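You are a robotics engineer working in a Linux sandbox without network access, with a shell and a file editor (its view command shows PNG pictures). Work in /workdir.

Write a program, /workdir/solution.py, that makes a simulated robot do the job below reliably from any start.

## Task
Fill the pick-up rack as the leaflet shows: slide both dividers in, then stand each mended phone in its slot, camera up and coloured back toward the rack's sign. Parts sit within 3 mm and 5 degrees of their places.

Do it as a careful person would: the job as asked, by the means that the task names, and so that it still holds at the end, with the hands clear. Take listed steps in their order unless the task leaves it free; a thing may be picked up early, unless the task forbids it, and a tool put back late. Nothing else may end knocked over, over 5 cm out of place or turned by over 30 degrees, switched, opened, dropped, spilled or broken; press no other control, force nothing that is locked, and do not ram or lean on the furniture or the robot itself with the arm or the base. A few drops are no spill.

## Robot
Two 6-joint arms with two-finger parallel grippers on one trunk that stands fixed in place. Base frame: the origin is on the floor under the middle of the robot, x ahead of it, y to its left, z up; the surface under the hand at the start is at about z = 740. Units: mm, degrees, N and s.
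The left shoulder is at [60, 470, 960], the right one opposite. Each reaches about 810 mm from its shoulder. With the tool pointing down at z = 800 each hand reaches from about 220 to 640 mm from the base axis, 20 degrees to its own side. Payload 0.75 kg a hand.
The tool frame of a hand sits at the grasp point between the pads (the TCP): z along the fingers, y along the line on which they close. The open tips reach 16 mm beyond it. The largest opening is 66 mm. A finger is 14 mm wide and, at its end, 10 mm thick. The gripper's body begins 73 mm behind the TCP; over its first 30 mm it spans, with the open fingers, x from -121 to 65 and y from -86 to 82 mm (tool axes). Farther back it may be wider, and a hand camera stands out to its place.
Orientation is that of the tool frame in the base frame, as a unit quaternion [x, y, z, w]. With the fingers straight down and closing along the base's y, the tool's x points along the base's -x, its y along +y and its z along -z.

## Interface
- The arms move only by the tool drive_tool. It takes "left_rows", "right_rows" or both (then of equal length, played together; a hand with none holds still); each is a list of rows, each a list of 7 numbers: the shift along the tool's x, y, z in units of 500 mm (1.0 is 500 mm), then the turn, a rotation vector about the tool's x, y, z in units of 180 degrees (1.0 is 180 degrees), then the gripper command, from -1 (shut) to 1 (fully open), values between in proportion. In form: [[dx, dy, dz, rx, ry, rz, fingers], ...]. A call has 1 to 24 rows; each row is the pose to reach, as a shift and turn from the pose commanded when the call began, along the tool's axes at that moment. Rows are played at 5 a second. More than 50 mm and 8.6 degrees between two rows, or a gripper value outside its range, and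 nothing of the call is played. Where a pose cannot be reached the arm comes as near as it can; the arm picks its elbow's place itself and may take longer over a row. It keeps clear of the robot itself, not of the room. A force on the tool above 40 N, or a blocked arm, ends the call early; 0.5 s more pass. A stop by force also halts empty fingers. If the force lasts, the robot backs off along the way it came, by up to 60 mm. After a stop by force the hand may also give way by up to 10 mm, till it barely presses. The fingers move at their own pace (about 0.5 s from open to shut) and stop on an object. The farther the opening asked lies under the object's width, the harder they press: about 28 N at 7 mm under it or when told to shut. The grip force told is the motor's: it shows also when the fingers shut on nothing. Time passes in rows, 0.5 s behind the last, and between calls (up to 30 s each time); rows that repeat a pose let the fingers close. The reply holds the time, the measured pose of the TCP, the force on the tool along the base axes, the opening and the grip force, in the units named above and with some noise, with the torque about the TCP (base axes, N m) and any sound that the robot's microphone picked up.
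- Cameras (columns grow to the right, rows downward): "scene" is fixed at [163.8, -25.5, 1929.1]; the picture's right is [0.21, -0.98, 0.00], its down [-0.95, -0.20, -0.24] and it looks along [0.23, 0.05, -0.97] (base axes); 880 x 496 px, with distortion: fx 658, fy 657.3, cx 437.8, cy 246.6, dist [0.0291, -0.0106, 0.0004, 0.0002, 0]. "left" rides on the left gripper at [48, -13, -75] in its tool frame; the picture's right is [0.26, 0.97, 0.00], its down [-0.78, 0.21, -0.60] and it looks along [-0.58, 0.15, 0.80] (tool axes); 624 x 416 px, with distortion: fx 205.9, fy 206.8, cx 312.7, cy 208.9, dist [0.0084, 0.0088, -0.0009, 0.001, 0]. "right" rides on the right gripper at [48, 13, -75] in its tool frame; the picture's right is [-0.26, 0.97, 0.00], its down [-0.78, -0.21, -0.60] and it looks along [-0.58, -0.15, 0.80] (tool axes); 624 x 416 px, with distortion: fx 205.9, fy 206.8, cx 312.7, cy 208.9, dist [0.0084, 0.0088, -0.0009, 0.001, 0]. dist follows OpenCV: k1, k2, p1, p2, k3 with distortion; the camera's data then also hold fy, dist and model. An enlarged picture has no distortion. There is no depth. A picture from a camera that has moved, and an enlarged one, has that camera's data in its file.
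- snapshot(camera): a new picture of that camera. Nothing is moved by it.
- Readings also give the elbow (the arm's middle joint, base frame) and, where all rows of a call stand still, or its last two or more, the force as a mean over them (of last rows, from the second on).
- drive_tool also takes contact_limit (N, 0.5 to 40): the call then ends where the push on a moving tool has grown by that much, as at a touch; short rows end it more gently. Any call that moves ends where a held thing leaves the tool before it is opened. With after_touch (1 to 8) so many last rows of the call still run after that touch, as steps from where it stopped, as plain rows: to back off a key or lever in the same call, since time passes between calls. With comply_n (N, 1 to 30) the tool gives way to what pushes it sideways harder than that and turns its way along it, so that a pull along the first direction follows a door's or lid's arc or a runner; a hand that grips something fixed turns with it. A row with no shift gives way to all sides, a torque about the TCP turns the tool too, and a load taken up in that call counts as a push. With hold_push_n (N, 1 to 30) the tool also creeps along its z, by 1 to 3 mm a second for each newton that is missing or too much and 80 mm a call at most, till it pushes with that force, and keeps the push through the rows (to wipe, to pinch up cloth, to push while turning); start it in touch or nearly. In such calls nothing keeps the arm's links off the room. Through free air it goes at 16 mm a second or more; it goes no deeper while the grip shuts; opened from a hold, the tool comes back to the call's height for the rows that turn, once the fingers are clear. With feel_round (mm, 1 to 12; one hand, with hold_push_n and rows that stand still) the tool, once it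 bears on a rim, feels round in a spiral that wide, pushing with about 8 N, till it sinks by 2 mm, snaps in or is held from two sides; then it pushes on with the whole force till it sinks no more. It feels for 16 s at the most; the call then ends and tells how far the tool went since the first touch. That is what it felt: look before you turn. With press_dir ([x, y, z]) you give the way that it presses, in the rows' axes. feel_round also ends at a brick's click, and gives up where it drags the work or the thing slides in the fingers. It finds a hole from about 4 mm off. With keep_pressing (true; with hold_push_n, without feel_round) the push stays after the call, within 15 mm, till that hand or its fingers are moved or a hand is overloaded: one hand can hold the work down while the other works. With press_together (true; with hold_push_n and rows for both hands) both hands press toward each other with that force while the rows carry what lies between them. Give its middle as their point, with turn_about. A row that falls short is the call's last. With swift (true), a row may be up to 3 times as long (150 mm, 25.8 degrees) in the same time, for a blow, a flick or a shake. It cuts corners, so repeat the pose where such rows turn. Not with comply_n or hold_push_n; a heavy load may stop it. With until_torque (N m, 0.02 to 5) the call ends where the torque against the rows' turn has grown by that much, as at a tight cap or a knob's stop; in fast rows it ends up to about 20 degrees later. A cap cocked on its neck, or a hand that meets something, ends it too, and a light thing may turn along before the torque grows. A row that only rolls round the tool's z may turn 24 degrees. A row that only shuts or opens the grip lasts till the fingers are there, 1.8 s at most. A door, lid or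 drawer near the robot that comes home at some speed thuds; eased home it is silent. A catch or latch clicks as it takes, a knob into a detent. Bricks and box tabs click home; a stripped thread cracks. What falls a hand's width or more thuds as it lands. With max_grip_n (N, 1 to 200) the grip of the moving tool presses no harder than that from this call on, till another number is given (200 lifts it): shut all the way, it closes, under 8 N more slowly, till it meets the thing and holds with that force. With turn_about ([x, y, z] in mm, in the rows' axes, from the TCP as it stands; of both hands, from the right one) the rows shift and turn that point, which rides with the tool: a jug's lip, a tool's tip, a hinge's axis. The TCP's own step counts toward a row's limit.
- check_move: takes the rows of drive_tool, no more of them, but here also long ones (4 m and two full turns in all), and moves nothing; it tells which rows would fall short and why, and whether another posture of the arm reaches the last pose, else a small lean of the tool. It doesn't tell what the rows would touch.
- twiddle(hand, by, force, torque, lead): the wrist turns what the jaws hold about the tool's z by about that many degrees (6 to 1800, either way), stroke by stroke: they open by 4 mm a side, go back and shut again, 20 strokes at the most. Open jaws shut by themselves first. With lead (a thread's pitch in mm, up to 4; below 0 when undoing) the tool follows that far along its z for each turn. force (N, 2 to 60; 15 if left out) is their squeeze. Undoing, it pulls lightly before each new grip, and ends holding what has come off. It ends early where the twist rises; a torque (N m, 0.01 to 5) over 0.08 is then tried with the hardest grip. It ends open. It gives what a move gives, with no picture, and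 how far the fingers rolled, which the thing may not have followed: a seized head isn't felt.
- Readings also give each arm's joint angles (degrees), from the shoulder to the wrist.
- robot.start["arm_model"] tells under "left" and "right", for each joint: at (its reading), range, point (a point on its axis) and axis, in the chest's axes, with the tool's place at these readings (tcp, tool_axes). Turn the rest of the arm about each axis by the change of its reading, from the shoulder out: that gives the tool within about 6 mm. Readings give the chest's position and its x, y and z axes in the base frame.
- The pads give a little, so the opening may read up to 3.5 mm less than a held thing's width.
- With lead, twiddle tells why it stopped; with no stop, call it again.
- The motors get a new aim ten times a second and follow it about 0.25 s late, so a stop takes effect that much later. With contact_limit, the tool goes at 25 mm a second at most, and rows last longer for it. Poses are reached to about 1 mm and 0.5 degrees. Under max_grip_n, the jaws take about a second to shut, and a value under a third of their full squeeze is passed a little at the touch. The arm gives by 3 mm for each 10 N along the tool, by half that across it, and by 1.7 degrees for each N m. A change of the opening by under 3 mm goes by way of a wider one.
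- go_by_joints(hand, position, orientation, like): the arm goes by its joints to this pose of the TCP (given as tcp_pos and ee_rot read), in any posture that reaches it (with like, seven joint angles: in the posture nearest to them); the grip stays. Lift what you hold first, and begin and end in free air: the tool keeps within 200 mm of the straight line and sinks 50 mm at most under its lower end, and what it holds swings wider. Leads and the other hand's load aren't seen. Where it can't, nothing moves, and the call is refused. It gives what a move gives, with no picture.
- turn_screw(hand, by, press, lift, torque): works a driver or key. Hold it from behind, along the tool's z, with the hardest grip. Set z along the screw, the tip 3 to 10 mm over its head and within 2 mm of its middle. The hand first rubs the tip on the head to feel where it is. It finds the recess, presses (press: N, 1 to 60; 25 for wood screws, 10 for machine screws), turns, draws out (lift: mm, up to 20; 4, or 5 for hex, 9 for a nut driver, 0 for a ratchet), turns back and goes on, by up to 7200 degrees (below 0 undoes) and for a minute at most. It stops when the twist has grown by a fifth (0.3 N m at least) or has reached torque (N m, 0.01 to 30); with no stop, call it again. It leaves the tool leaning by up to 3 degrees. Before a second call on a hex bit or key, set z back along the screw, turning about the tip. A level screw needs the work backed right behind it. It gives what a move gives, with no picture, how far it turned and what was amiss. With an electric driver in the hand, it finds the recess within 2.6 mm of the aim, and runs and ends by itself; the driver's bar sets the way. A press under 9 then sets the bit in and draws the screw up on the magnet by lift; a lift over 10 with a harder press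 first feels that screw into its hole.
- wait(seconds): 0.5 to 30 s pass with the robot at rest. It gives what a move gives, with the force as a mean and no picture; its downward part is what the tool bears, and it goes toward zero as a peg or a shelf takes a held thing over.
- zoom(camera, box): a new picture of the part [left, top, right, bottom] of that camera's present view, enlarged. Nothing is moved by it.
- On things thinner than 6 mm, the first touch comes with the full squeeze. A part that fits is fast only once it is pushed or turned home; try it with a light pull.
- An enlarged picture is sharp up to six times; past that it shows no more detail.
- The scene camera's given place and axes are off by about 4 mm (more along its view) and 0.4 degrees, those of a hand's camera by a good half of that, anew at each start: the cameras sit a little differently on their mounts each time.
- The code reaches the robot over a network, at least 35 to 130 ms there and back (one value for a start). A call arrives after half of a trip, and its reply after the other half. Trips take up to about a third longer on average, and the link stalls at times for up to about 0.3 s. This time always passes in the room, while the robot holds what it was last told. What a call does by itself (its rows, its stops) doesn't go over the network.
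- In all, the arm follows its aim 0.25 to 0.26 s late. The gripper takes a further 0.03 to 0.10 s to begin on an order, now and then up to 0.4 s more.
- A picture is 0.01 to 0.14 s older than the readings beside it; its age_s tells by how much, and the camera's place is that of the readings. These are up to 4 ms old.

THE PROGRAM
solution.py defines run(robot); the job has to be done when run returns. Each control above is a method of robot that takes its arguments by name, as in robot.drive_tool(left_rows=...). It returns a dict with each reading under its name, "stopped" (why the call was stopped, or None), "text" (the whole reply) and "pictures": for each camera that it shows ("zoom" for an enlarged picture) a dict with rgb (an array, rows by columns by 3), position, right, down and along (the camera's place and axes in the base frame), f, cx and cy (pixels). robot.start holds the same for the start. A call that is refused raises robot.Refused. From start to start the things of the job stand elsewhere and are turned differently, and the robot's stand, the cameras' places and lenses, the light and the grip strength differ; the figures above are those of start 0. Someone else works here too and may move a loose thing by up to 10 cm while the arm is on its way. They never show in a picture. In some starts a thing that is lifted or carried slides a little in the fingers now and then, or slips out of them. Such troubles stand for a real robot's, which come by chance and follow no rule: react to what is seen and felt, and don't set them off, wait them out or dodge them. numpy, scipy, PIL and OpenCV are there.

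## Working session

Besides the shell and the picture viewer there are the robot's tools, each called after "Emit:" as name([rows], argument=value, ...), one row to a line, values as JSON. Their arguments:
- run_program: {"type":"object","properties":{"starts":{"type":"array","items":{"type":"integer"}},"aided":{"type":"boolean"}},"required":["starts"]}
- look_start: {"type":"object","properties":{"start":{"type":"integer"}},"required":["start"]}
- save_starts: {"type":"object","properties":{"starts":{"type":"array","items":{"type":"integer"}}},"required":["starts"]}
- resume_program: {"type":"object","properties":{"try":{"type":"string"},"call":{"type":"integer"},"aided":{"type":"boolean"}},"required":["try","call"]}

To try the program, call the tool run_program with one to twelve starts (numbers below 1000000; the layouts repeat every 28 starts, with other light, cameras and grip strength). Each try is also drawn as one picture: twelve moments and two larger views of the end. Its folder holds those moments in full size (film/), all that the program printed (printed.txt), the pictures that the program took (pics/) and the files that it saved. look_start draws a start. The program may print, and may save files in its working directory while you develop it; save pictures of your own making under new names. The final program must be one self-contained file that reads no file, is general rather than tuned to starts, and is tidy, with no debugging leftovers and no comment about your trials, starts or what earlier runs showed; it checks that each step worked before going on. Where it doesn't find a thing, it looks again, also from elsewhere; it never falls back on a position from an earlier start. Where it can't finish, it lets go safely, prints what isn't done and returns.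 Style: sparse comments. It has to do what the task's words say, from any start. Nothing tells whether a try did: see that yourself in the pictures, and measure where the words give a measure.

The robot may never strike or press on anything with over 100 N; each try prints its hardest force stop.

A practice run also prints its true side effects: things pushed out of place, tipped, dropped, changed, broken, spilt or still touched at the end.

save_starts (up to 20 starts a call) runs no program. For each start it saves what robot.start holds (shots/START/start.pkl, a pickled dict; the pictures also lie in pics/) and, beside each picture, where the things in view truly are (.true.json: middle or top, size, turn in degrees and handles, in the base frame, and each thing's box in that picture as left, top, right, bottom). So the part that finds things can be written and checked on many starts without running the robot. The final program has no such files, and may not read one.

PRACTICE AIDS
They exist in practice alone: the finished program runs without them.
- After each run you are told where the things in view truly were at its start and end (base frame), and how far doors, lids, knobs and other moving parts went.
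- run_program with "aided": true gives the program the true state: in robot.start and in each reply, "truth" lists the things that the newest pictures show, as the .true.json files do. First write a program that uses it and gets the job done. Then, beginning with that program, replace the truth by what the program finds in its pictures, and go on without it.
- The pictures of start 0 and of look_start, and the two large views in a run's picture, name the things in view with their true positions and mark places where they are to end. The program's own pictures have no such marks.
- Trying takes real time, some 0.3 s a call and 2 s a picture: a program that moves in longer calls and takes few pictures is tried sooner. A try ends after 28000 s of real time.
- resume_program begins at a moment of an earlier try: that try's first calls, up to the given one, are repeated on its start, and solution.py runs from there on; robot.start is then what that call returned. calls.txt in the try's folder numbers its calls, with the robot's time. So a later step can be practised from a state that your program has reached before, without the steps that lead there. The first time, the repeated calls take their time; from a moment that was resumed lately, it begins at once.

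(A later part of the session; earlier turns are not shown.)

```bash
cd /workdir/dev; wc -l p*.py; cat mk.sh; cat p1_geom.py p2_things.py p3_arm.py
```

```text
  153 p1_geom.py
   56 p2_things.py
   76 p3_arm.py
  316 p4_vision.py
   93 p5_scene.py
  282 p6_control.py
  182 p7_plan.py
  241 p8_bench.py
  646 p9_job.py
 2045 total
cd /workdir/dev; cat p[0-9]_*.py > S.py
if [ -n "$1" ]; then cat S.py dbg.py $( [ "$1" != job ] && echo $1 ) > ../solution.py; fi
from collections import namedtuple
from functools import cached_property, lru_cache
from itertools import product
from types import SimpleNamespace

import cv2
import numpy as np
from scipy.fft import irfft2, next_fast_len, rfft2
from scipy.linalg import block_diag
from scipy.ndimage import gaussian_filter1d, maximum_filter1d
from scipy.sparse.csgraph import dijkstra
from scipy.spatial import ConvexHull
from scipy.spatial.transform import Rotation

# ---------------------------------------------------------------- poses


def rot(vector):
    return cv2.Rodrigues(np.radians(np.asarray(vector, float)))[0]


def rx(angle):
    return rot([angle, 0, 0])


def ry(angle):
    return rot([0, angle, 0])


def rz(angle):
    return rot([0, 0, angle])


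def rotvec(R):
    return np.degrees(Rotation.from_matrix(R[..., :3, :3]).as_rotvec())


def pose(R=None, p=(0, 0, 0)):
    T = np.eye(4)
    if R is not None:
        T[:3, :3] = R
    T[:3, 3] = p
    return T


def shift(x=0.0, y=0.0, z=0.0):
    return pose(None, (x, y, z))


def inv(T):
    return np.linalg.inv(T)


def apply(T, points):
    moved = np.asarray(points, float) @ T[..., :3, :3].swapaxes(-1, -2)
    return moved + (T[:3, 3] if T.ndim == 2 else T[..., None, :3, 3])


def twist(d):
    return pose(rot(d[3:]), d[:3])


def untwist(T):
    return np.concatenate([T[..., :3, 3], rotvec(T)], -1)


def apart(A, B):
    return np.linalg.norm(A[:3, 3] - B[:3, 3]), np.linalg.norm(rotvec(A[:3, :3].T @ B[:3, :3]))


def between(A, B, share):
    turn = rot(share * rotvec(A[:3, :3].T @ B[:3, :3]))
    return pose(A[:3, :3] @ turn, A[:3, 3] + share * (B[:3, 3] - A[:3, 3]))


def heading(T):
    return np.degrees(np.arctan2(T[1, 0], T[0, 0]))


def unit(v):
    return v / (np.linalg.norm(v, axis=-1, keepdims=True) + 1e-12)


def wrap(angle):
    return (angle + 180) % 360 - 180


# ---------------------------------------------------------------- solids


def box(x0, x1, y0, y1, z0, z1):
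    return np.array([(x, y, z) for x in (x0, x1) for y in (y0, y1) for z in (z0, z1)], float)


def prism(outline, x0, x1):
    return np.array([(x, y, z) for x in (x0, x1) for y, z in outline], float)


def lattice(corners, spacing):
    """Points all through a box-like piece."""
    points = corners.reshape(2, 2, 2, 3)
    for axis, step in enumerate(np.broadcast_to(spacing, 3)):
        a, b = np.split(points, 2, axis)
        count = int(np.linalg.norm(b - a, axis=-1).max() / step) + 2
        points = np.concatenate([a + share * (b - a) for share in np.linspace(0, 1, count)], axis)
    return points.reshape(-1, 3)


class Solid:
    """A union of convex pieces, each given by its corners."""

    def __init__(self, corners):
        self.corners = list(corners)
        self.points = np.vstack(corners)
        self.hulls = [ConvexHull(piece) for piece in corners]
        self.pieces = [h.equations[np.unique(h.equations.round(4) + 0.0, axis=0, return_index=True)[1]]
                       for h in self.hulls]
        self.planes = np.vstack(self.pieces)
        self.first = np.cumsum([0] + [len(p) for p in self.pieces])

    @cached_property
    def edges(self):
        """For each edge its ends, the normals of its two faces and the middle of its piece."""
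        return np.array([np.vstack([h.points[np.delete(ends, k)], h.equations[[i, j], :3], h.points.mean(0)])
                         for h in self.hulls for i, ends in enumerate(h.simplices)
                         for k, j in enumerate(h.neighbors[i])
                         if j > i and h.equations[i, :3] @ h.equations[j, :3] < 0.99])

    def cast(self, origin, rays):
        """Distance factor and plane number of the first hit of each ray (inf and -1 for none)."""
        rays = np.ascontiguousarray(rays.T, np.float32)
        best = np.full(rays.shape[1], np.inf, np.float32)
        face = np.full(rays.shape[1], -1)
        for planes, first in zip(self.pieces, self.first):
            height = (planes[:, :3] @ origin + planes[:, 3]).astype(np.float32)
            front = np.flatnonzero(height > 0)
            if not len(front):
                continue
            rate = (-planes[:, :3].T / np.where(abs(height) < 1e-6, -1e-6, height)).T.astype(np.float32) @ rays
            enter = rate[front].min(0)
            hit = np.flatnonzero((enter > np.maximum(rate[height <= 0].max(0), 1e-9)) & (enter > 1 / best))
            best[hit] = 1 / enter[hit]
            face[hit] = first + front[rate[front][:, hit].argmin(0)]
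        return best, face

    def distance(self, points):
        """Signed distance, on the short side outside corners."""
        flat = np.ascontiguousarray(points.reshape(-1, 3).T, np.float32)
        nearest = np.full(flat.shape[1], np.inf, np.float32)
        for planes in self.pieces:
            planes = planes.astype(np.float32)
            np.minimum(nearest, (planes[:, :3] @ flat + planes[:, 3:]).max(0), out=nearest)
        return nearest.reshape(points.shape[:-1])


# ---------------------------------------------------------------- the things

TABLE = 740.0
LEAFLET = (("white", "blue", "orange"), ("green", "pink", "black"), ("red", "yellow", "purple"))
COLOURS = {
    "white": (227, 222, 210), "blue": (66, 108, 198), "orange": (250, 148, 72),
    "green": (72, 150, 90), "pink": (220, 150, 175), "black": (56, 55, 54),
    "red": (202, 55, 61), "yellow": (246, 224, 76), "purple": (118, 74, 168),
    "divider": (128, 84, 52), "finger": (30, 30, 30), "rack": (190, 186, 118), "table": (95, 130, 104),
    "printer": (64, 71, 72), "screen": (35, 35, 37),
}
SLOT_X, SLOT_Y, GROOVE_X = (-83.4, 0.0, 83.4), (40.0, 0.0, -40.0), 41.7
STEPS, SLOT_FLOORS, GROOVE_FLOOR = (93.0, 82.2, 64.3, 46.3), (44.0, 26.0, 8.0), 8.0


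def levelled(T):
    """The pose on the table that is nearest to this pose of the rack."""
    return pose(rz(heading(T)), [*apply(T, [0, 0, 50])[:2], TABLE])


def rack_solid():
    """Origin on the table under its middle; y points from the sign to the back."""
    foot, wide = 3.5, 58.3
    end = [(-wide, foot), (-wide, 50.1), (40.1, 97), (wide, 97), (wide, foot)]
    pieces = [prism(end, -129, -122.7), prism(end, 122.7, 129), box(-128, 128, -57, 57, foot, 8),
              box(-128, 128, -wide + 0.01, -54.9, foot, STEPS[3] - 2.7),
              box(-128, 128, 54.9, wide - 0.01, foot, STEPS[0] - 2.7)]
    for a, b in (-122.7, -44), (-39.4, 39.4), (44, 122.7):
        for (c, d), top in zip(((46.1, wide), (6.1, 33.9), (-33.9, -6.1), (-wide, -46.1)), STEPS):
            pieces.append(np.vstack([box(a, b, c, d, foot, top - 2.7),
                                     box(a + 1.25, b - 1.25, c + 2.25, d - 2.25, top - 1, top)]))
    return Solid(pieces)


def phone_solid(wide=29.4, long=62.5, thick=3.5, radius=8.8):
    """Origin in its middle; y points to the camera end, z out of the coloured back."""
    arc = np.radians(np.linspace(0, 90, 5))
    return Solid([np.array([(sx * (wide + radius * (np.cos(a) - 1)), sy * (long + radius * (np.sin(a) - 1)), z)
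                            for a in arc for sx in (-1, 1) for sy in (-1, 1) for z in (-thick, thick)])])


def divider_solid(low=56.6, knee=24.0, long=52.5, high=104.0):
    """Origin in the middle of its foot; y points to the high end."""
    outline = [(-long, 0), (-long, low), (knee, high), (long - 6, high), (long, high - 6), (long, 0)]
    return Solid([prism(outline, -1.5, 1.5)])


def fingers_solid(opening, grow=0.0, tip=(-1.5, 8.45, 0, 2, 16.2), root=(-22.3, 20.9, 5.45, 27.9, -45)):
    levels = [tip[:4] + (tip[4] + grow,), root, root[:4] + (-70,)]
    return Solid([np.array([(x, side * (opening / 2 + y), z) for x0, x1, y0, y1, z in levels
                            for x in (x0 - grow, x1 + grow) for y in (y0 - grow, y1 + grow)]) for side in (-1, 1)])


RACK, PHONE, DIVIDER = rack_solid(), phone_solid(), divider_solid()


# ---------------------------------------------------------------- arm geometry

SIDES = ("left", "right")
SHOULDER = {"left": np.array([60.0, 470, 960]), "right": np.array([60.0, -470, 960])}
MIRROR = {"left": np.array([-1, 1, 1, -1, 1, -1]), "right": np.ones(6)}
UPPER, FORE, HAND, BEND = 305.94, 300.0, 199.7, 11.31


def turns(axis, angles):
    a = np.radians(angles)
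    i, j = (axis + 1) % 3, (axis + 2) % 3
    R = np.zeros(np.shape(a) + (3, 3))
    R[..., axis, axis] = 1
    R[..., i, i] = R[..., j, j] = np.cos(a)
    R[..., j, i], R[..., i, j] = np.sin(a), -np.sin(a)
    return R


def links(side, q):
    """Elbow, wrist and tool pose for rows of six joint angles."""
    base = turns(2, q[..., 0])
    elbow = SHOULDER[side] + UPPER * (base @ turns(1, q[..., 1] + BEND))[..., 2]
    fore = base @ turns(1, q[..., 1] + q[..., 2])
    wrist = elbow + FORE * fore[..., 2]
    T = np.zeros(q.shape[:-1] + (4, 4))
    T[..., :3, :3] = fore @ turns(2, q[..., 3]) @ turns(1, q[..., 4]) @ turns(2, q[..., 5])
    T[..., :3, 3] = wrist + HAND * T[..., :3, 2]
    T[..., 3, 3] = 1
    return elbow, wrist, T


def forward(side, q):
    return links(side, q)[2]


def inverse(side, T):
    """Joint angles with the wrist bent forward; out of reach, the elbow comes out straight."""
    w = T[..., :3, 3] - HAND * T[..., :3, 2] - SHOULDER[side]
    d = np.linalg.norm(w, axis=-1)
    elbow = np.arccos(np.clip((d * d - UPPER ** 2 - FORE ** 2) / (2 * UPPER * FORE), -1, 1))
    lean = np.arccos(w[..., 2] / d) - np.arctan2(FORE * np.sin(elbow), UPPER + FORE * np.cos(elbow))
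    swing = np.arctan2(w[..., 1], w[..., 0])
    fore = turns(2, np.degrees(swing)) @ turns(1, np.degrees(lean + elbow))
    M = fore.swapaxes(-1, -2) @ T[..., :3, :3]
    q = [swing, lean, elbow, np.arctan2(M[..., 1, 2], M[..., 0, 2]), np.arccos(np.clip(M[..., 2, 2], -1, 1)),
         np.arctan2(M[..., 2, 1], -M[..., 2, 0])]
    return np.degrees(np.stack(q, -1)) + [0, -BEND, BEND, 0, 0, 0]


LOWEST, HIGHEST = np.array([-120, -95, 24, -168, 14, -169]), np.array([120, 68, 165, 168, 121, 169])
OPEN, PAD_X, TIP = 66.0, 3.5, 16.2
RAILS = [np.array([(x, y, z) for y, xs in ((0, (-38, 33)), (end, (-22, 22))) for x in xs for z in (-100, -73)])
         for end in (-82, 82)]
BODY = [box(33, 66, -29, 29, -97, -69), box(-41, 33, -24, 24, -130, -83), box(-120, -41, -32, 32, -140, -90),
        box(-38, 38, -42, 42, -165, -130)]
Hand = namedtuple("Hand", "solid fingers body")


@lru_cache(None)
def hand_model(opening):
    levels = (PAD_X - 6, PAD_X + 6, 3.5, TIP), (-27, 27, 28, -46), (-24, 24, 29, -73)
    tips, roots = ([np.array([(level[i], side * (opening / 2 + k * level[2]), level[3])
                              for i in (0, 1) for k in (0, 1) for level in pair]) for side in (-1, 1)]
                   for pair in (levels[:2], levels[1:]))
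    body = [lattice(piece, 30) for piece in roots + BODY] + [lattice(piece, (12, 40, 30)) for piece in RAILS]
    return Hand(Solid(tips + roots + RAILS + BODY), np.vstack([lattice(piece, (20, 30, 9)) for piece in tips]),
                np.vstack(body))


def strain(q):
    """How awkward postures are; infinite beyond the joints' ranges."""
    room = np.minimum(q - LOWEST, HIGHEST - q)
    cost = (np.clip(1 - room / [20, 9, 36, 25, 16, 25], 0, 1) ** 2) @ [3, 5, 50, 3, 4, 3]
    return np.where((room >= 0).all(-1), cost, np.inf)
```

```bash
cd /workdir/dev; cat p6_control.py p7_plan.py
```

```text
# ---------------------------------------------------------------- moving and looking


class Trouble(Exception):
    """A step did not work."""


class Arm:
    """Joint angles q are as read; poses are true ones, as far as the calibration knows."""

    def __init__(self, side, start):
        self.side, self.errors = side, np.zeros(9)
        self.take(start)
        self.mount = self.lens = inv(forward(side, self.q)) @ View(start["pictures"][side]).told
        self.aim, self.opening = self.q.copy(), OPEN
        self.load = self.grasp = self.seized = None
        self.drags, self.askew = [6.0], 0
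        self.lag = np.array([[0, 0.9, 0, 0, 0.2, 0], [0.15, 1.15, 0.5, 0.25, 0.3, 0.3], [0, 1.4, 0, 0, 0, 0]]).T
        self.doubt = np.array([np.diag([1.0, 0.03, 0.3])] * 6)

    def take(self, reply):
        self.told_angles = list(reply[self.side + "_joint angles"])
        self.q = np.delete(self.told_angles, 2) * MIRROR[self.side]
        self.width, self.upward_force = reply[self.side + "_gripper_width"], reply[self.side + "_wrist_force"][2]

    def stretched(self):
        """With the elbow nearly straight, the joints' friction alone can read as a force that stops a move."""
        return self.q[2] < 56

    def holds(self, grasp):
        return abs(self.width - grasp.width + 0.8) < min(4.5, 0.45 * grasp.width)

    def tool(self, q=None, errors=None):
        errors = self.errors if errors is None else errors
        T = forward(self.side, (self.q if q is None else q) + errors[..., :6])
        T[..., :3, 3] += errors[..., 6:]
        return T

    def joints(self, T):
        return inverse(self.side, shift(*-self.errors[6:]) @ T) - self.errors[:6]

    def load_pose(self):
        return self.tool() @ inv(self.grasp.G)

    def bones(self, q):
        elbow, wrist, T = links(self.side, q + self.errors[:6])
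        chain = np.stack([(SHOULDER[self.side] + elbow) / 2, elbow, wrist, T[..., :3, 3] - 140 * T[..., :3, 2]], -2)
        return chain + self.errors[6:]

    def aims(self, path):
        """Commands that lead each joint by what its friction and sag will hold it back."""
        at, aim, way, out = self.q.copy(), self.aim.copy(), np.zeros(6), []
        for q in path:
            moves = abs(q - at) > 0.09
            way = np.where(moves, np.sign(q - at), way)
            aim = np.where(moves, q - (self.lag * lag_terms(q, way)).sum(1), aim)
            at = np.where(moves, q, at)
            out.append(aim)
        return np.array(out), way

    def at_ease(self, share):
        """A command that holds the arm where it is, without pushing against friction or what it touches."""
        neutral = self.q - (self.lag * lag_terms(self.q, np.zeros(6))).sum(1)
        return neutral + np.clip(self.aim - neutral, -share * self.lag[:, 1], share * self.lag[:, 1])

    def learn_lag(self, before, way):
        for j, terms in enumerate(lag_terms(self.q, way)):
            self.doubt[j] += np.diag([0.01, 0.002, 0.001]) * (1 + min(abs(self.q - before).max(), 30) / 3)
            surprise = np.clip(self.q[j] - self.aim[j] - terms @ self.lag[j], -1.2, 1.2)
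            if way[j] and (abs(self.q[j] - before[j]) > 0.15 or surprise * way[j] < 0):
                gain = self.doubt[j] @ terms / (terms @ self.doubt[j] @ terms + 0.03)
                self.lag[j] += gain * surprise
                self.lag[j, 1] = np.clip(self.lag[j, 1], 0, 2.5)
                self.doubt[j] -= np.outer(gain, terms @ self.doubt[j])


def lag_terms(q, way):
    """For each joint an offset, friction against its way and sag; the last two grow with the shoulder's load."""
    load = np.array([0, np.sin(np.radians(q[1] + BEND)) - 0.6, 0, 0, 0, 0])
    return np.c_[np.ones(6), -way * (1 + 0.35 * load), load]


def row_lengths(side, path):
    """How many rows at full speed each leg of a path of joint angles takes."""
    T = forward(side, path)
    cosine = (np.einsum("nij,nij->n", T[1:, :3, :3], T[:-1, :3, :3]) - 1) / 2
    return np.max([np.linalg.norm(np.diff(T[:, :3, 3], axis=0), axis=1) / 47,
                   np.degrees(np.arccos(cosine.clip(-1, 1))) / 8.2, abs(np.diff(path, axis=0)).max(1) / 12], 0)


def split_legs(path, extra):
    return np.vstack([path[:1]] + [np.linspace(a, b, int(n) + 2)[1:] for a, b, n in zip(path, path[1:], extra)])


def subdivide(path, step):
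    return split_legs(path, abs(np.diff(path, axis=0)).max(1) / step)


class Calibration:
    """Joint zeros, base shifts and the scene camera's mount, fitted to each arm's sightings of one thing."""

    PARTS = {"left": np.arange(9), "right": np.arange(9, 18), "scene": np.arange(18, 24)}
    PRIOR = np.array(([1, 0.5, 0.5, 3, 2, 3, 3, 3, 3] * 2) + [4, 4, 6, 0.4, 0.4, 0.4]) ** -2.0

    def __init__(self, arms):
        self.arms, self.values, self.marks = arms, np.zeros(24), {}
        self.covariance = np.diag(1 / self.PRIOR)

    def camera(self, view, values=None):
        values = self.values[None, self.PARTS[view.camera]] if values is None else values
        if view.camera == "scene":
            return view.told @ np.array([twist(v) for v in values])
        return self.arms[view.camera].tool(view.q, values) @ self.arms[view.camera].lens

    def slopes(self, view, before, after):
        """The twist of before @ camera @ after, and how it changes with the camera's values."""
        part = self.PARTS[view.camera]
        trials = self.values[part] + np.vstack([0 * part, 0.01 * np.eye(len(part))])
        r = untwist(before @ self.camera(view, trials) @ after)
        return r[0], (r[1:] - r[0]).T / 0.01

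    def doubt(self, view):
        """Root of the spread of a camera's pose, in its own frame."""
        J, part = self.slopes(view, inv(view.T), np.eye(4))[1], self.PARTS[view.camera]
        rest = [0.1, 0.01] if view.camera == "scene" else [1.0, 0.4]
        return np.linalg.cholesky(J @ self.covariance[np.ix_(part, part)] @ J.T + np.diag(np.repeat(rest, 3) ** 2))

    def begin(self, arm, thing, view, fit):
        self.values[self.PARTS[arm.side]] = 0
        self.marks[arm.side] = SimpleNamespace(pose=view.T @ fit.M, level=thing.solid is RACK, sightings=[])
        self.add(arm, view, fit)

    def add(self, arm, view, fit):
        mark, far = self.marks[arm.side], view.camera == "scene"
        own = [0.2] * 3 + [0.05] * 3 if mark.level else [0.3] * 3 + ([4, 4, 0.3] if far else [0.7, 1.2, 0.2])
        ray = pose(rot(np.degrees(np.cross([0, 0, 1], unit(fit.M[:3, 3])))))
        seen = [0.5, 0.5, 6 if mark.level else 15, 0.03, 0.03, 0.03] if far else [0.8] * 3 + [0.2] * 3
        root = spread((inv(fit.M) @ ray, seen), (np.eye(4), own))
        mark.sightings.append((view, fit.M, inv(root @ root.T + 4 * inv(fit.information + 1e-3 * np.eye(6)))))
        self.solve()
        view.T = self.camera(view)[0]

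    def solve(self):
        marks = list(self.marks.values())
        for tolerance in 1e4, 300, 40, 20, 20:
            H = np.diag(np.r_[self.PRIOR, np.zeros(6 * len(marks))])
            pull = np.r_[-self.PRIOR * self.values, np.zeros(6 * len(marks))]
            for k, mark in enumerate(marks):
                own = np.arange(24 + 6 * k, 30 + 6 * k)
                if mark.level:
                    H[own[2:5], own[2:5]] += 30
                    pull[own[2:5]] += 30 * untwist(inv(mark.pose) @ levelled(mark.pose))[2:5]
                for view, M, weight in mark.sightings:
                    r, J = self.slopes(view, inv(mark.pose), M)
                    J, index = np.c_[J, -np.eye(6)], np.r_[self.PARTS[view.camera], own]
                    weight = weight / (1 + r @ weight @ r / tolerance)
                    H[np.ix_(index, index)] += J.T @ weight @ J
                    pull[index] -= J.T @ weight @ r
            step = np.linalg.solve(H, pull)
            self.values += step[:24]
            for mark, d in zip(marks, step[24:].reshape(-1, 6)):
                mark.pose = mark.pose @ twist(d)
        self.covariance = inv(H)[:24, :24]
        for side, arm in self.arms.items():
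            arm.errors = self.values[self.PARTS[side]]


class Rig:
    """The robot's arms and cameras."""

    def __init__(self, robot):
        self.robot = robot
        self.arms = {side: Arm(side, robot.start) for side in SIDES}
        self.left, self.right = self.arms.values()
        self.calibration = Calibration(self.arms)
        self.cameras = {name: View(picture) for name, picture in robot.start["pictures"].items()}
        self.gain = np.float32(1)

    def send(self, arm, aims):
        """Plays commands as rows; True if they were stopped."""
        path = np.vstack([arm.aim, aims])
        aims = split_legs(path, row_lengths(arm.side, path) / 1.03)[1:]
        return any(self.play(arm, chunk) for chunk in np.array_split(aims, (len(aims) - 1) // 22 + 1))

    def play(self, arm, aims):
        base = inv(forward(arm.side, arm.aim))
        fingers = float(np.clip(2 * arm.opening / OPEN - 1, -1, 1))
        rows = [[*(untwist(base @ T) / ([500] * 3 + [180] * 3)).tolist(), fingers] for T in forward(arm.side, aims)]
        try:
            reply = self.robot.drive_tool(**{arm.side + "_rows": rows})
        except self.robot.Refused as refusal:
            raise Trouble(f"a move was refused: {refusal}")
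        for each in self.arms.values():
            each.take(reply)
        arm.aim = aims[-1].copy()
        if reply["stopped"]:
            self.anchor(arm)
        if arm.load and not arm.holds(arm.grasp):
            thing, arm.load = arm.load, None
            raise Trouble(f"the {thing.name} has left the {arm.side} hand")
        return reply["stopped"]

    def anchor(self, arm):
        """Rows count from the commanded pose, which a stop changes. This sets it anew, where the arm is."""
        arm.aim = arm.at_ease(0)
        T = forward(arm.side, arm.aim)
        try:
            arm.take(self.robot.go_by_joints(hand=arm.side, position=T[:3, 3].tolist(), like=arm.told_angles,
                                             orientation=Rotation.from_matrix(T[:3, :3]).as_quat().tolist()))
        except self.robot.Refused:
            arm.aim = arm.q.copy()

    def drive(self, arm, path, speed=1.0, free=True):
        """Follows joint angles, easing in and out; True if it was stopped."""
        before = arm.q.copy()
        fine = subdivide(np.vstack([arm.q, path]), 0.4)
        aims, way = arm.aims(fine[1:])
        done = np.cumsum(row_lengths(arm.side, fine))
        asked = np.cumsum(row_lengths(arm.side, np.vstack([arm.aim, aims])))
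        picks, i = [], -1
        while i < len(aims) - 1:
            at, led = (done[i], asked[i]) if picks else (0, 0)
            step = min(speed, 0.35 + 0.8 * at, 0.12 + 0.55 * (done[-1] - at))
            i = max(i + 1, min(np.searchsorted(done, at + step), np.searchsorted(asked, led + 1)) - 1)
            picks.append(i)
        stopped = self.send(arm, aims[picks])
        if free and not stopped:
            arm.learn_lag(before, way)
        return stopped

    def line(self, arm, T, speed=0.5, free=True):
        """A straight move; free says that nothing is touched on the way."""
        for attempt in range(5):
            start = arm.tool()
            count = int(max(np.divide(apart(start, T), (5, 2)))) + 1
            path = arm.joints(np.array([between(start, T, (k + 1) / count) for k in range(count)]))
            if (path < LOWEST - [5, 5, 10, 5, 9, 5]).any() or (path > HIGHEST + [5, 4, 8, 5, 4, 5]).any() or \
                    abs(np.diff(path, axis=0, prepend=arm.q[None])).max() > 40:
                raise Trouble(f"the {arm.side} arm cannot get there in a straight line")
            if not self.drive(arm, path, speed, free):
                break
            if attempt == 4 or not arm.stretched():
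                raise Trouble(f"the {arm.side} hand has met something")
        if free and start[2, 3] - T[2, 3] > 8:
            arm.drags = arm.drags[-5:] + [arm.upward_force]

    def settle(self, arm, T, miss, run_up=None, speed=0.4, free=True, tries=6):
        """Goes to a pose till miss() is under 1. Friction is most alike if it comes from run_up each time."""
        for attempt in range(tries):
            if miss() < 1 + 0.12 * attempt:
                return True
            if run_up is not None and attempt in (2, 4):
                self.line(arm, run_up, speed, free)
            self.line(arm, T, speed, free)
        return miss() < 2

    def grip(self, arm, opening, ease=False):
        if opening != arm.opening:
            arm.opening = opening
            for _ in range(3):
                if not self.send(arm, np.array([arm.at_ease(0.3) if ease else arm.aim] * 2)):
                    break

    def zoom(self, camera, points, margin=12):
        """An enlarged picture of these points."""
        full, arm = self.cameras[camera], self.arms.get(camera)
        if arm:
            full.T = arm.tool() @ arm.mount
        u = np.clip(full.project(points), 0, full.size)
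        middle = (u.max(0) + u.min(0)) / 2
        half = np.maximum((u.max(0) - u.min(0)) / 2 + margin, full.size / 12)
        corners = np.r_[np.maximum(middle - half, 0), np.minimum(middle + half, full.size)]
        picture = self.robot.zoom(camera=camera, box=[int(c) for c in corners])["pictures"]["zoom"]
        view = View(picture, np.float32(1) if arm else self.gain)
        view.camera = camera
        if arm:
            view.q = arm.q
            view.blockers = [(fingers_solid(arm.width, 0.6), inv(arm.lens))]
        view.T = self.calibration.camera(view)[0]
        return view


# ---------------------------------------------------------------- grasps and paths

Grasp = namedtuple("Grasp", "G width opening cost final", defaults=[False])
STANDOFF, BONE = 70.0, 42.0
TIPS = box(PAD_X - 5, PAD_X + 5, -34, 34, TIP, TIP)[::2]
SOLES = box(-6, PAD_X + 5, -40, 40, TIP, TIP)[::2]
PADS = shift(PAD_X, 0, TIP - 6)


def flat_grasp(angle, x, y, flip, cost=0.0):
    """Across a phone's thickness, with the fingertips at x, y; angle 0 comes from the camera end."""
    return Grasp(pose(rz(angle) @ rx(90) @ rz(flip), (x, y, 0)) @ shift(-PAD_X, 0, -TIP), 8.0, 32.0, cost)


def edge_grasp(angle, y, flip, cost=0.0):
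    """Across a phone's width; angle 0 comes from the camera end, 90 from the back."""
    return Grasp(pose(rx(90 + angle) @ rz(90 + flip), (0, y, 0)) @ shift(-PAD_X, 0, 9 - TIP), 59.0, OPEN, cost)


RELAYS = [flat_grasp(angle * side, x * side, y, flip, cost) for angle, x, y, cost, sides in (
    (180, 0, -22, 0.5, [1]), (180, 0, -38, 1.5, [1]), (0, 0, 26, 2, [1]), (0, 0, 38, 3, [1]),
    (150, -3, -24, 1, [1, -1]), (125, -5, -32, 1.5, [1, -1]), (90, 0, -32, 2, [1, -1]), (90, 0, 0, 1.5, [1, -1]),
    (90, 0, 32, 3, [1, -1]), (55, -5, 32, 3, [1, -1])) for side in sides for flip in (0, 180)]
FINALS = [flat_grasp(angle, -0.25 * angle, y, flip, abs(angle) / 10 + cost) for angle in range(-70, 71, 10)
          for y, cost in ((38, 0), (47, 3), (51, 8)) for flip in (0, 180)]
FINALS += [edge_grasp(angle, 46, flip, 9 + abs(angle) / 10) for angle in range(-40, 41, 10) for flip in (0, 180)]
TAKES = RELAYS + [grasp._replace(final=True) for grasp in FINALS]
TAKE_COSTS = np.array([8 + grasp.cost for grasp in TAKES])
DIVIDER_GRASPS = [Grasp(pose(rx(180 + angle) @ rz(90 + flip), (0, 21, 83 + abs(angle) / 10)) @ shift(-PAD_X, 0, -TIP),
                        3.0, 26.0, abs(angle) / 10 + max(angle, 0) / 10 + cost, True)
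                  for angle in range(-60, 61, 10) for flip, cost in ((0, 6), (180, 0))]
TOP_OPTIONS = np.array(list(product((0, 10, -10, 20, -20, 30, -30, 40, -40, 48, -48), (0, 14, -14, 28, -28, 42, -42),
                                    (0, 4, -4, 8, -8, 13, -13), (0, 180))))
TOP_FRAMES = np.array([pose(ry(roll)) @ edge_grasp(90 + tilt, y, flip).G for tilt, y, roll, flip in TOP_OPTIONS])


def bite(G):
    """How far down a lying phone's sides the higher fingertip reaches."""
    depth = 4 + np.sign(G[..., 2:3, 2]) * apply(G, TIPS)[..., 2]
    return depth.reshape(*G.shape[:-2], 2, 2).max(-2).min(-1)


def top_grasps(T):
    """Grasps across the width of a lying phone that keep the fingertips off what it lies on."""
    G = pose(ry(0 if T[2, 2] > 0 else 180)) @ TOP_FRAMES
    tilt, y, roll, _ = TOP_OPTIONS.T
    bottom = T[2, 3] + T[2, 1] * G[:, 1, 3] - 4 - 30 * abs(T[2, 0])
    floor = bottom - np.clip(bottom - TABLE - 4, -0.4, 5.5)
    tool = T @ G
    deeper = np.minimum((floor - apply(tool, SOLES)[..., 2].min(1)) / np.minimum(tool[:, 2, 2], -0.1), 3)
    G[:, :3, 3] += deeper[:, None] * G[:, :3, 2]
    cost = (tilt / 18) ** 2 + (y / 14) ** 2 + abs(roll) / 2 + 2 * np.clip(7.5 - bite(G), 0, 9)
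    return [Grasp(G[k], 59.0, OPEN, cost[k]) for k in np.flatnonzero((bite(G) > 3.8) & (tool[:, 2, 2] < -0.4))]


def squared(G):
    """Shut fingers bring a thing to their middle and turn it flat against their pads."""
    axis = np.round(G[:3, 1]) @ G[:3, :3]
    turn = PADS @ pose(rot(np.degrees(np.cross(axis, [0, 1, 0])))) @ inv(PADS)
    held = turn @ inv(G)
    held[1, 3] = 0
    return inv(held)


def hand_gap(solid, T, opening, spare=8):
    """Room between a solid and a hand at these poses; the hand's body is given more to spare."""
    hand = hand_model(round(opening))
    return np.minimum(solid.distance(apply(T, hand.fingers)).min(-1),
                      solid.distance(apply(T, hand.body)).min(-1) - spare)


def overlap(solid, grasp):
    """How far back from a grasp the fingers are clear of the thing, whatever their opening."""
    back = np.arange(0, STANDOFF, 2)
    T = grasp.G @ np.array([shift(z=-d) for d in back])
    gap = solid.distance(apply(T, hand_model(round(grasp.width / 2)).fingers)).min(-1)
    return back[gap < 4].max(initial=0) + 2


def meeting_costs(giver, wanted):
    """What it costs to pass a phone on to each wanted one of TAKES; infinite where the hands have no room."""
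    gap = np.zeros(len(TAKES))
    for opening in {taker.opening for taker in TAKES}:
        group = np.flatnonzero(wanted & [taker.opening == opening for taker in TAKES])
        gap[group] = np.inf
        for back in 0, 30, 60:
            T = inv(giver.G) @ np.array([taker.G for taker in TAKES])[group]
            for mine, theirs, where in (giver.opening, opening, T), (opening, giver.opening, inv(T)):
                room = hand_gap(hand_model(round(mine)).solid, where @ shift(z=-back), theirs)
                gap[group] = np.minimum(gap[group], room)
            group = group[gap[group] > 6]
    return np.where(gap > 6, TAKE_COSTS + np.clip(16 - gap, 0, 10) / 2, np.inf)


@lru_cache(None)
def relay_table():
    return np.array([meeting_costs(giver, np.ones(len(TAKES), bool)) for giver in RELAYS])


def costs_to_go(final_costs):
    """For each giving hand, the cost from each of TAKES in the other hand to a phone that is seated."""
    count = len(RELAYS)
    in_left, in_right = np.full(len(TAKES), np.inf), np.r_[np.full(count, np.inf), final_costs]
    for _ in range(2):
        in_left[:count] = (relay_table() + in_right).min(1)
        in_right[:count] = (relay_table() + in_left).min(1)
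    return {"left": in_right, "right": in_left}


def bone_points(bones):
    share = np.linspace(0, 1, 8)[:, None]
    return (bones[..., :-1, None, :] * (1 - share) + bones[..., 1:, None, :] * share).reshape(*bones.shape[:-2], -1, 3)


def arm_pieces(arm, q=None, opening=None):
    q = arm.q if q is None else q
    ball = box(-1, 1, -1, 1, -1, 1) * 0.8 * BONE
    bones = arm.bones(q)
    hand = hand_model(round(arm.width if opening is None else opening))
    return [apply(arm.tool(q), piece) for piece in hand.solid.corners] + \
        [np.vstack([a + ball, b + ball]) for a, b in zip(bones[:-1], bones[1:])]


def arm_gap(world, arm, q, opening, grasp=None, load=None, spare=8):
    T = arm.tool(q)
    gap = np.minimum(hand_gap(world, T, opening, spare), world.distance(bone_points(arm.bones(q))).min(-1) - BONE)
    if load:
        gap = np.minimum(gap, world.distance(apply(T @ inv(grasp.G), load.hull_points)).min(-1))
    return gap


def duration(a, b):
    return (abs(b - a) / [5, 5, 6, 9, 8, 9]).max(-1) + 0.02 * abs(b - a).sum(-1)


def find_path(world, arm, goal, safe_area, rng, margin=25):
    """Joint angles from where the arm is to the goal, clear of the world. A load keeps over the safe area."""
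    def gaps(q):
        return arm_gap(world, arm, q, max(arm.width, arm.opening), arm.grasp, arm.load)

    ends = np.array([arm.q, goal])
    end_gaps, end_poses = gaps(ends), arm.tool(ends)
    nodes = list(ends)
    for T in end_poses:
        out = unit((T[:3, 3] - SHOULDER[arm.side]) * [1, 1, 0])
        for up, back, pitch in product((0, 45, 100, 170), (0, 60, 140), (0, 15, 35)):
            nodes.append(arm.joints(pose(rot(np.cross(out, [0, 0, pitch])) @ T[:3, :3],
                                         T[:3, 3] - back * out + [0, 0, up])))
    nodes = np.array(nodes)
    pairs = nodes[rng.integers(len(nodes), size=(2, 80))]
    nodes = np.vstack([nodes, pairs[0] + rng.random((80, 6)) * (pairs[1] - pairs[0])])

    def clear(q):
        T = arm.tool(q)
        away = np.linalg.norm(T[:, None, :3, 3] - end_poses[:, :3, 3], axis=2) + abs(q[:, None] - ends).max(2)
        return gaps(q) > np.minimum(margin, (np.minimum(end_gaps - 1.5, 0.7 * end_gaps) + 0.1 * away).min(1))

    nodes = nodes[np.isfinite(strain(nodes)) | (np.arange(len(nodes)) < 2)]
    nodes = nodes[clear(nodes) | (np.arange(len(nodes)) < 2)]
    cost = duration(nodes[:, None], nodes) + 1
    if arm.load:
        at = (arm.tool((nodes[:, None] + nodes) / 2) @ inv(arm.grasp.G))[..., :3, 3]
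        cost *= 1 + safe_area.distance(at).clip(0) / 40
    checked = set()
    while len(checked) < 600:
        length, previous = dijkstra(cost, indices=1, return_predecessors=True)
        if not np.isfinite(length[0]):
            break
        route = [0]
        while route[-1] != 1:
            route.append(previous[route[-1]])
        fresh = [leg for leg in map(frozenset, zip(route, route[1:])) if leg not in checked]
        if not fresh:
            return nodes[route[1:]]
        checked.add(fresh[0])
        i, j = fresh[0]
        q = subdivide(nodes[[i, j]], 1.5)
        if not (clear(q[::5]).all() and clear(q).all()):
            cost[i, j] = cost[j, i] = np.inf
    raise Trouble(f"no clear way for the {arm.side} arm")
```

```bash
cd /workdir/dev; cat p8_bench.py
```

```text
# ---------------------------------------------------------------- what stands where

PRINTER = Solid([box(-53, 53, -58, 58, 0, 74)])
STAND = Solid([box(-7, 7, -37, 37, -4, 16)])
PLATFORM = box(-300, 215, -750, 750, 0, 850)
ROUGH, FAIR, FINE = np.array([[4, 4, 5, 7, 7, 4], [2, 2, 5, 6, 6, 1.5], [1, 1, 1, 1.5, 1.5, 0.7]], float)
AT_REST = np.array([1, 1, 0.3, 0.05, 0.05, 0.4])
NUDGED, STANDING, UPRIGHT = np.array([[8, 8, 1, 1, 1, 4], [4, 5, 3, 0.3, 2.5, 2], [4, 4, 5, 0.7, 1.4, 2.4]])


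class Thing:
    def __init__(self, name, solid, colour, place=None):
        self.name, self.solid, self.colour, self.place = name, solid, colour, place
        self.pose = self.doubt = self.home = self.seat = None
        self.misses, self.end, self.checked, self.sought = [], 0.0, False, False
        self.block = box(*np.c_[solid.points.min(0), solid.points.max(0)].ravel())
        self.hull_points = lattice(self.block, 20)
        if solid is not PHONE:
            self.block = solid.points[ConvexHull(solid.points).vertices]

    def expect(self, T, doubt=FINE):
        self.pose, self.doubt = T, doubt

    def points(self):
        return apply(self.pose, self.block)

    def weigh_ends(self, evidence):
        """Adds to the evidence that a phone's lenses lie at its +y end, and turns its frame if they do not."""
        turn = pose(rz(180 * (self.end + evidence < 0)))
        self.pose, self.end = self.pose @ turn, abs(self.end + evidence)
        return turn

    def error(self):
        """How far it stands from its place, in mm and degrees."""
        middle = shift(*self.block.mean(0))
        return apart(self.seat @ middle, self.place @ middle)

    def in_place(self, distance=3.0, angle=5.0):
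        return self.checked and self.error()[0] < distance and self.error()[1] < angle


class Bench:
    def __init__(self, rig):
        self.rig, self.calibration = rig, rig.calibration
        self.rack = Thing("rack", RACK, "rack")
        self.dividers = [Thing(f"{which} divider", DIVIDER, "divider", shift(x, 0, GROOVE_FLOOR))
                         for which, x in (("left", -GROOVE_X), ("right", GROOVE_X))]
        self.rows = [[Thing(f"{colour} phone", PHONE, colour, pose(rx(90), (x, y, floor + 62.5)))
                      for colour, x in zip(colours, SLOT_X)]
                     for colours, y, floor in zip(LEAFLET, SLOT_Y, SLOT_FLOORS)]
        self.phones = sum(self.rows, [])
        self.things = [self.rack] + self.phones + self.dividers
        self.fixtures, self.edge, self.spots = [], AREA[0, :2], []

    def holder(self, thing):
        return next((arm for arm in self.rig.arms.values() if arm.load is thing), None)

    def resting(self, *but):
        return [t for t in self.things if t.pose is not None and t not in but and not self.holder(t)]

    def riders(self, thing):
        return [t for t in self.things if thing is self.rack and t.seat is not None]

    def extent(self, thing):
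        return np.vstack([apply(t.pose, t.hull_points) for t in [thing] + self.riders(thing)])

    def world(self, arms=(), but=(), floor=TABLE + 40):
        """Everything in the way, these arms included. The floor covers small clutter."""
        pieces = [box(200, 1100, -900, 1200, 0, floor), PLATFORM] + self.fixtures
        for thing in self.resting(*but):
            if thing is self.rack and floor <= TABLE:
                pieces += [apply(thing.pose, piece) for piece in RACK.corners]
            elif thing.points()[:, 2].max() > floor:
                pieces.append(thing.points())
        for arm in arms:
            pieces += arm_pieces(arm)
            if arm.load and arm.load not in but:
                pieces.append(apply(arm.load_pose(), arm.load.block))
        return Solid(pieces)

    def zoom(self, camera, points, margin=12):
        """An enlarged picture in which the arms are known to hide things."""
        view = self.rig.zoom(camera, points, margin)
        for arm in self.rig.arms.values():
            if arm.side != camera:
                view.blockers.append((Solid(arm_pieces(arm)), inv(view.T)))
        return view

    def fit(self, thing, view, T, root):
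        M, own = inv(view.T) @ T, view.blockers
        u = view.project(apply(T, thing.block))
        view.blockers = list(own)
        for other in self.things:
            where = T @ other.seat if other in self.riders(thing) else other.pose
            if self.holder(other):
                where = self.holder(other).load_pose()
            if other is not thing and where is not None:
                v = view.project(apply(where, other.block))
                if (v.max(0) > u.min(0)).all() and (v.min(0) < u.max(0)).all():
                    view.blockers.append((other.solid, inv(view.T) @ where))
        if thing.solid is DIVIDER and thing.seat is None and not self.holder(thing):
            view.blockers.append((STAND, M))
        fit = fit_rack(view, M, root) if thing is self.rack else \
            fit_outline(view, thing.solid, M, root, COLOURS[thing.colour])
        colour = 0.0
        if thing.solid is DIVIDER or thing.solid is PHONE and not shows_screen(fit.M):
            colour = unlike(tone(view.colour_of(thing.solid, fit.M)), tone(COLOURS[thing.colour]))
        view.blockers = own
        return fit._replace(quality=fit.quality / max(1, colour / (4 if self.holder(thing) or thing.seat is not None else 2.2)))

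    def measure(self, thing, view):
        """Fits a thing at rest near where it is believed to be, and failing that a little way off."""
        T = levelled(thing.pose) if thing is self.rack else thing.pose
        doubts = (np.eye(4), thing.doubt), (inv(T) @ view.T, self.calibration.doubt(view))
        fit = self.fit(thing, view, T, spread(*doubts))
        if fit.quality < (0.62 if thing is self.rack else 0.72):
            nudged = NUDGED * ([1, 1, 0, 0, 0, 1] if thing is self.rack else 1)
            wider = self.fit(thing, view, T, spread(*doubts, (np.eye(4), nudged)))
            if wider.quality > max(fit.quality + 0.07, 0.6):
                return wider
        return fit

    def note(self, thing, view, fit):
        thing.pose = view.T @ fit.M
        if thing is self.rack or thing.seat is not None:
            self.rack.expect(thing.pose if thing is self.rack else thing.pose @ inv(thing.seat), AT_REST)
            for each in self.riders(self.rack):
                each.pose = self.rack.pose @ each.seat
        elif thing.solid is DIVIDER:
            # In its stand a divider's foot is level.
            level = pose(rx(-np.degrees(np.arcsin(thing.pose[2, 1]))))
            thing.pose = thing.pose @ shift(z=80) @ level @ shift(z=-80)
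            thing.doubt = STANDING * (1 if view.camera == "scene" else 0.5)
        elif view.camera != "scene":
            thing.doubt = FINE
        else:
            ray = thing.pose[:3, 3] - view.T[:3, 3]
            thing.pose[:3, 3] = view.T[:3, 3] + ray * (LEVEL - 2 - view.T[2, 3]) / ray[2]

    def from_above(self, thing):
        view = self.zoom("scene", self.extent(thing), 10)
        fit = self.measure(thing, view)
        if fit.quality < 0.48:
            raise Trouble(f"the {thing.name} is not where it was")
        return view, fit

    def free(self, top, *but):
        """Where on the table no other known thing shows."""
        taken = np.zeros(top.seen.shape, np.float32)
        for points in self.fixtures + [t.points() for t in self.resting(*but)]:
            taken += top.shape(points)
        return (cv2.dilate(taken, np.ones((3, 3))) == 0) & top.seen

    def on_table(self, top, margin=0):
        return (top.points[..., :2] > self.edge - margin).all(2)

    def survey_table(self, top):
        """Finds the table's edges, its empty spots and the leaflets that lean at its back."""
        green = top.likeness("table") > 0.4
        self.spots = top.points[cv2.blur(np.float32(green), (56, 56)) > 0.95, :2]
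        self.edge = top.points[np.argmax(green.sum(1) > 60), np.argmax(green.sum(0) > 25), :2]
        paper = (top.likeness("white") > 0.3) & self.on_table(top, -10) & self.free(top)
        count, labels = cv2.connectedComponents(paper.astype(np.uint8))
        for P in (top.points[labels == k, :2] for k in range(1, count)):
            if P[:, 0].max() > 760 and np.ptp(P[:, 1]) > 140:
                P = P[P[:, 0] < P[:, 0].min() + 90]
                P = np.c_[P[ConvexHull(P).vertices], np.full(len(ConvexHull(P).vertices), TABLE)]
                self.fixtures.append(np.vstack([P, P + [110, 0, 280], P + [250, 0, 0]]))

    def survey_printer(self, top):
        likeness = np.maximum(top.likeness("printer"), 0.5 * top.likeness("white")) * self.free(top)
        score, T = top.match(likeness * self.on_table(top), PRINTER.points, [shift(z=TABLE)], 1)[0]
        if score > 0.22:
            fit = fit_outline(top.view, PRINTER, inv(top.view.T) @ T, np.diag([9, 9, 0.1, 0.1, 0.1, 4]),
                              COLOURS["printer"])
            self.fixtures.append(apply(top.view.T @ fit.M, PRINTER.points * 1.04) if fit.quality > 0.5 else
                                 apply(T, PRINTER.points * 1.12))

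    def find(self, thing, top, face_down=False):
        """Searches the table for a thing and checks the likely places in enlarged pictures."""
        riders, phone = self.riders(thing), thing.solid is PHONE
        height = {RACK: TABLE, PHONE: LEVEL, DIVIDER: TABLE + 4}[thing.solid]
        colours = ["screen"] if face_down else [t.colour for t in [thing] + riders]
        points = np.vstack([thing.block] + [apply(t.seat, t.block) for t in riders])
        likeness = top.likeness(*colours) * self.free(top, thing, *riders)
        likeness *= self.on_table(top, 75 if thing is self.rack else 15)
        if thing.solid is DIVIDER:
            likeness = cv2.dilate(likeness, np.ones((3, 3)))
        best = 0.45 if riders else 0.5, None, None
        span = 360 if riders or thing.solid is DIVIDER else 180
        for score, T in top.match(likeness, points, stances(height, 8, span, ry(180 * face_down)), 4):
            if score < 0.05 or best[0] > (0.58 if thing is self.rack else 0.72):
                break
            view = self.zoom(top.view.camera, apply(T, points), 10)
            close = TopView(view)
            T = close.match(close.likeness(*colours) * self.free(close, thing, *riders), points,
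                            [pose(rz(a) @ T[:3, :3], (0, 0, height)) for a in range(-12, 13, 3)], 1, T[:2, 3])[0][1]
            for flip in (0,) if phone else (0, 180):
                fit = self.fit(thing, view, T @ pose(rz(flip)), np.diag(ROUGH if phone else UPRIGHT))
                merit = fit.quality * (plainness(view, fit.M) ** 0.5 if phone else 1)
                best = max(best, (merit, view, fit), key=lambda b: b[0])
        _, view, fit = best
        if view is None:
            return False
        thing.doubt, thing.end = FAIR, 0.0
        self.note(thing, view, fit)
        if phone:
            thing.weigh_ends(camera_end(view, fit.M))
        return True

    def overview(self, camera="scene"):
        return TopView(self.zoom(camera, lattice(AREA, 60), 0))

    def survey_rack(self):
        """Measures the rack from above, where it was or wherever it is now. Returns the picture, if it is seen."""
        for search in False, True:
            if self.find(self.rack, self.overview()) if search else self.rack.pose is not None:
                view = self.zoom("scene", self.extent(self.rack), 10)
                fit = self.measure(self.rack, view)
                if fit.quality > 0.55:
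                    self.note(self.rack, view, fit)
                    return view
        return None

    def survey(self):
        """Finds the rack and all that lies loose, from the scene camera. What an arm hides is taken to stay put."""
        if not self.fixtures:
            self.rig.gain = self.rig.gain * self.overview().white_balance()
        top = self.overview()
        loose = [t for t in self.phones + self.dividers if t.seat is None and not self.holder(t)]
        loose = [t for t in loose if t.pose is None or not top.view.hidden(apply(inv(top.view.T), t.points())).any()]
        for thing in loose:
            thing.expect(None)
        self.fixtures = []
        self.survey_rack()
        self.survey_table(top)
        for thing in loose:
            self.find(thing, top)
        self.survey_printer(top)
```

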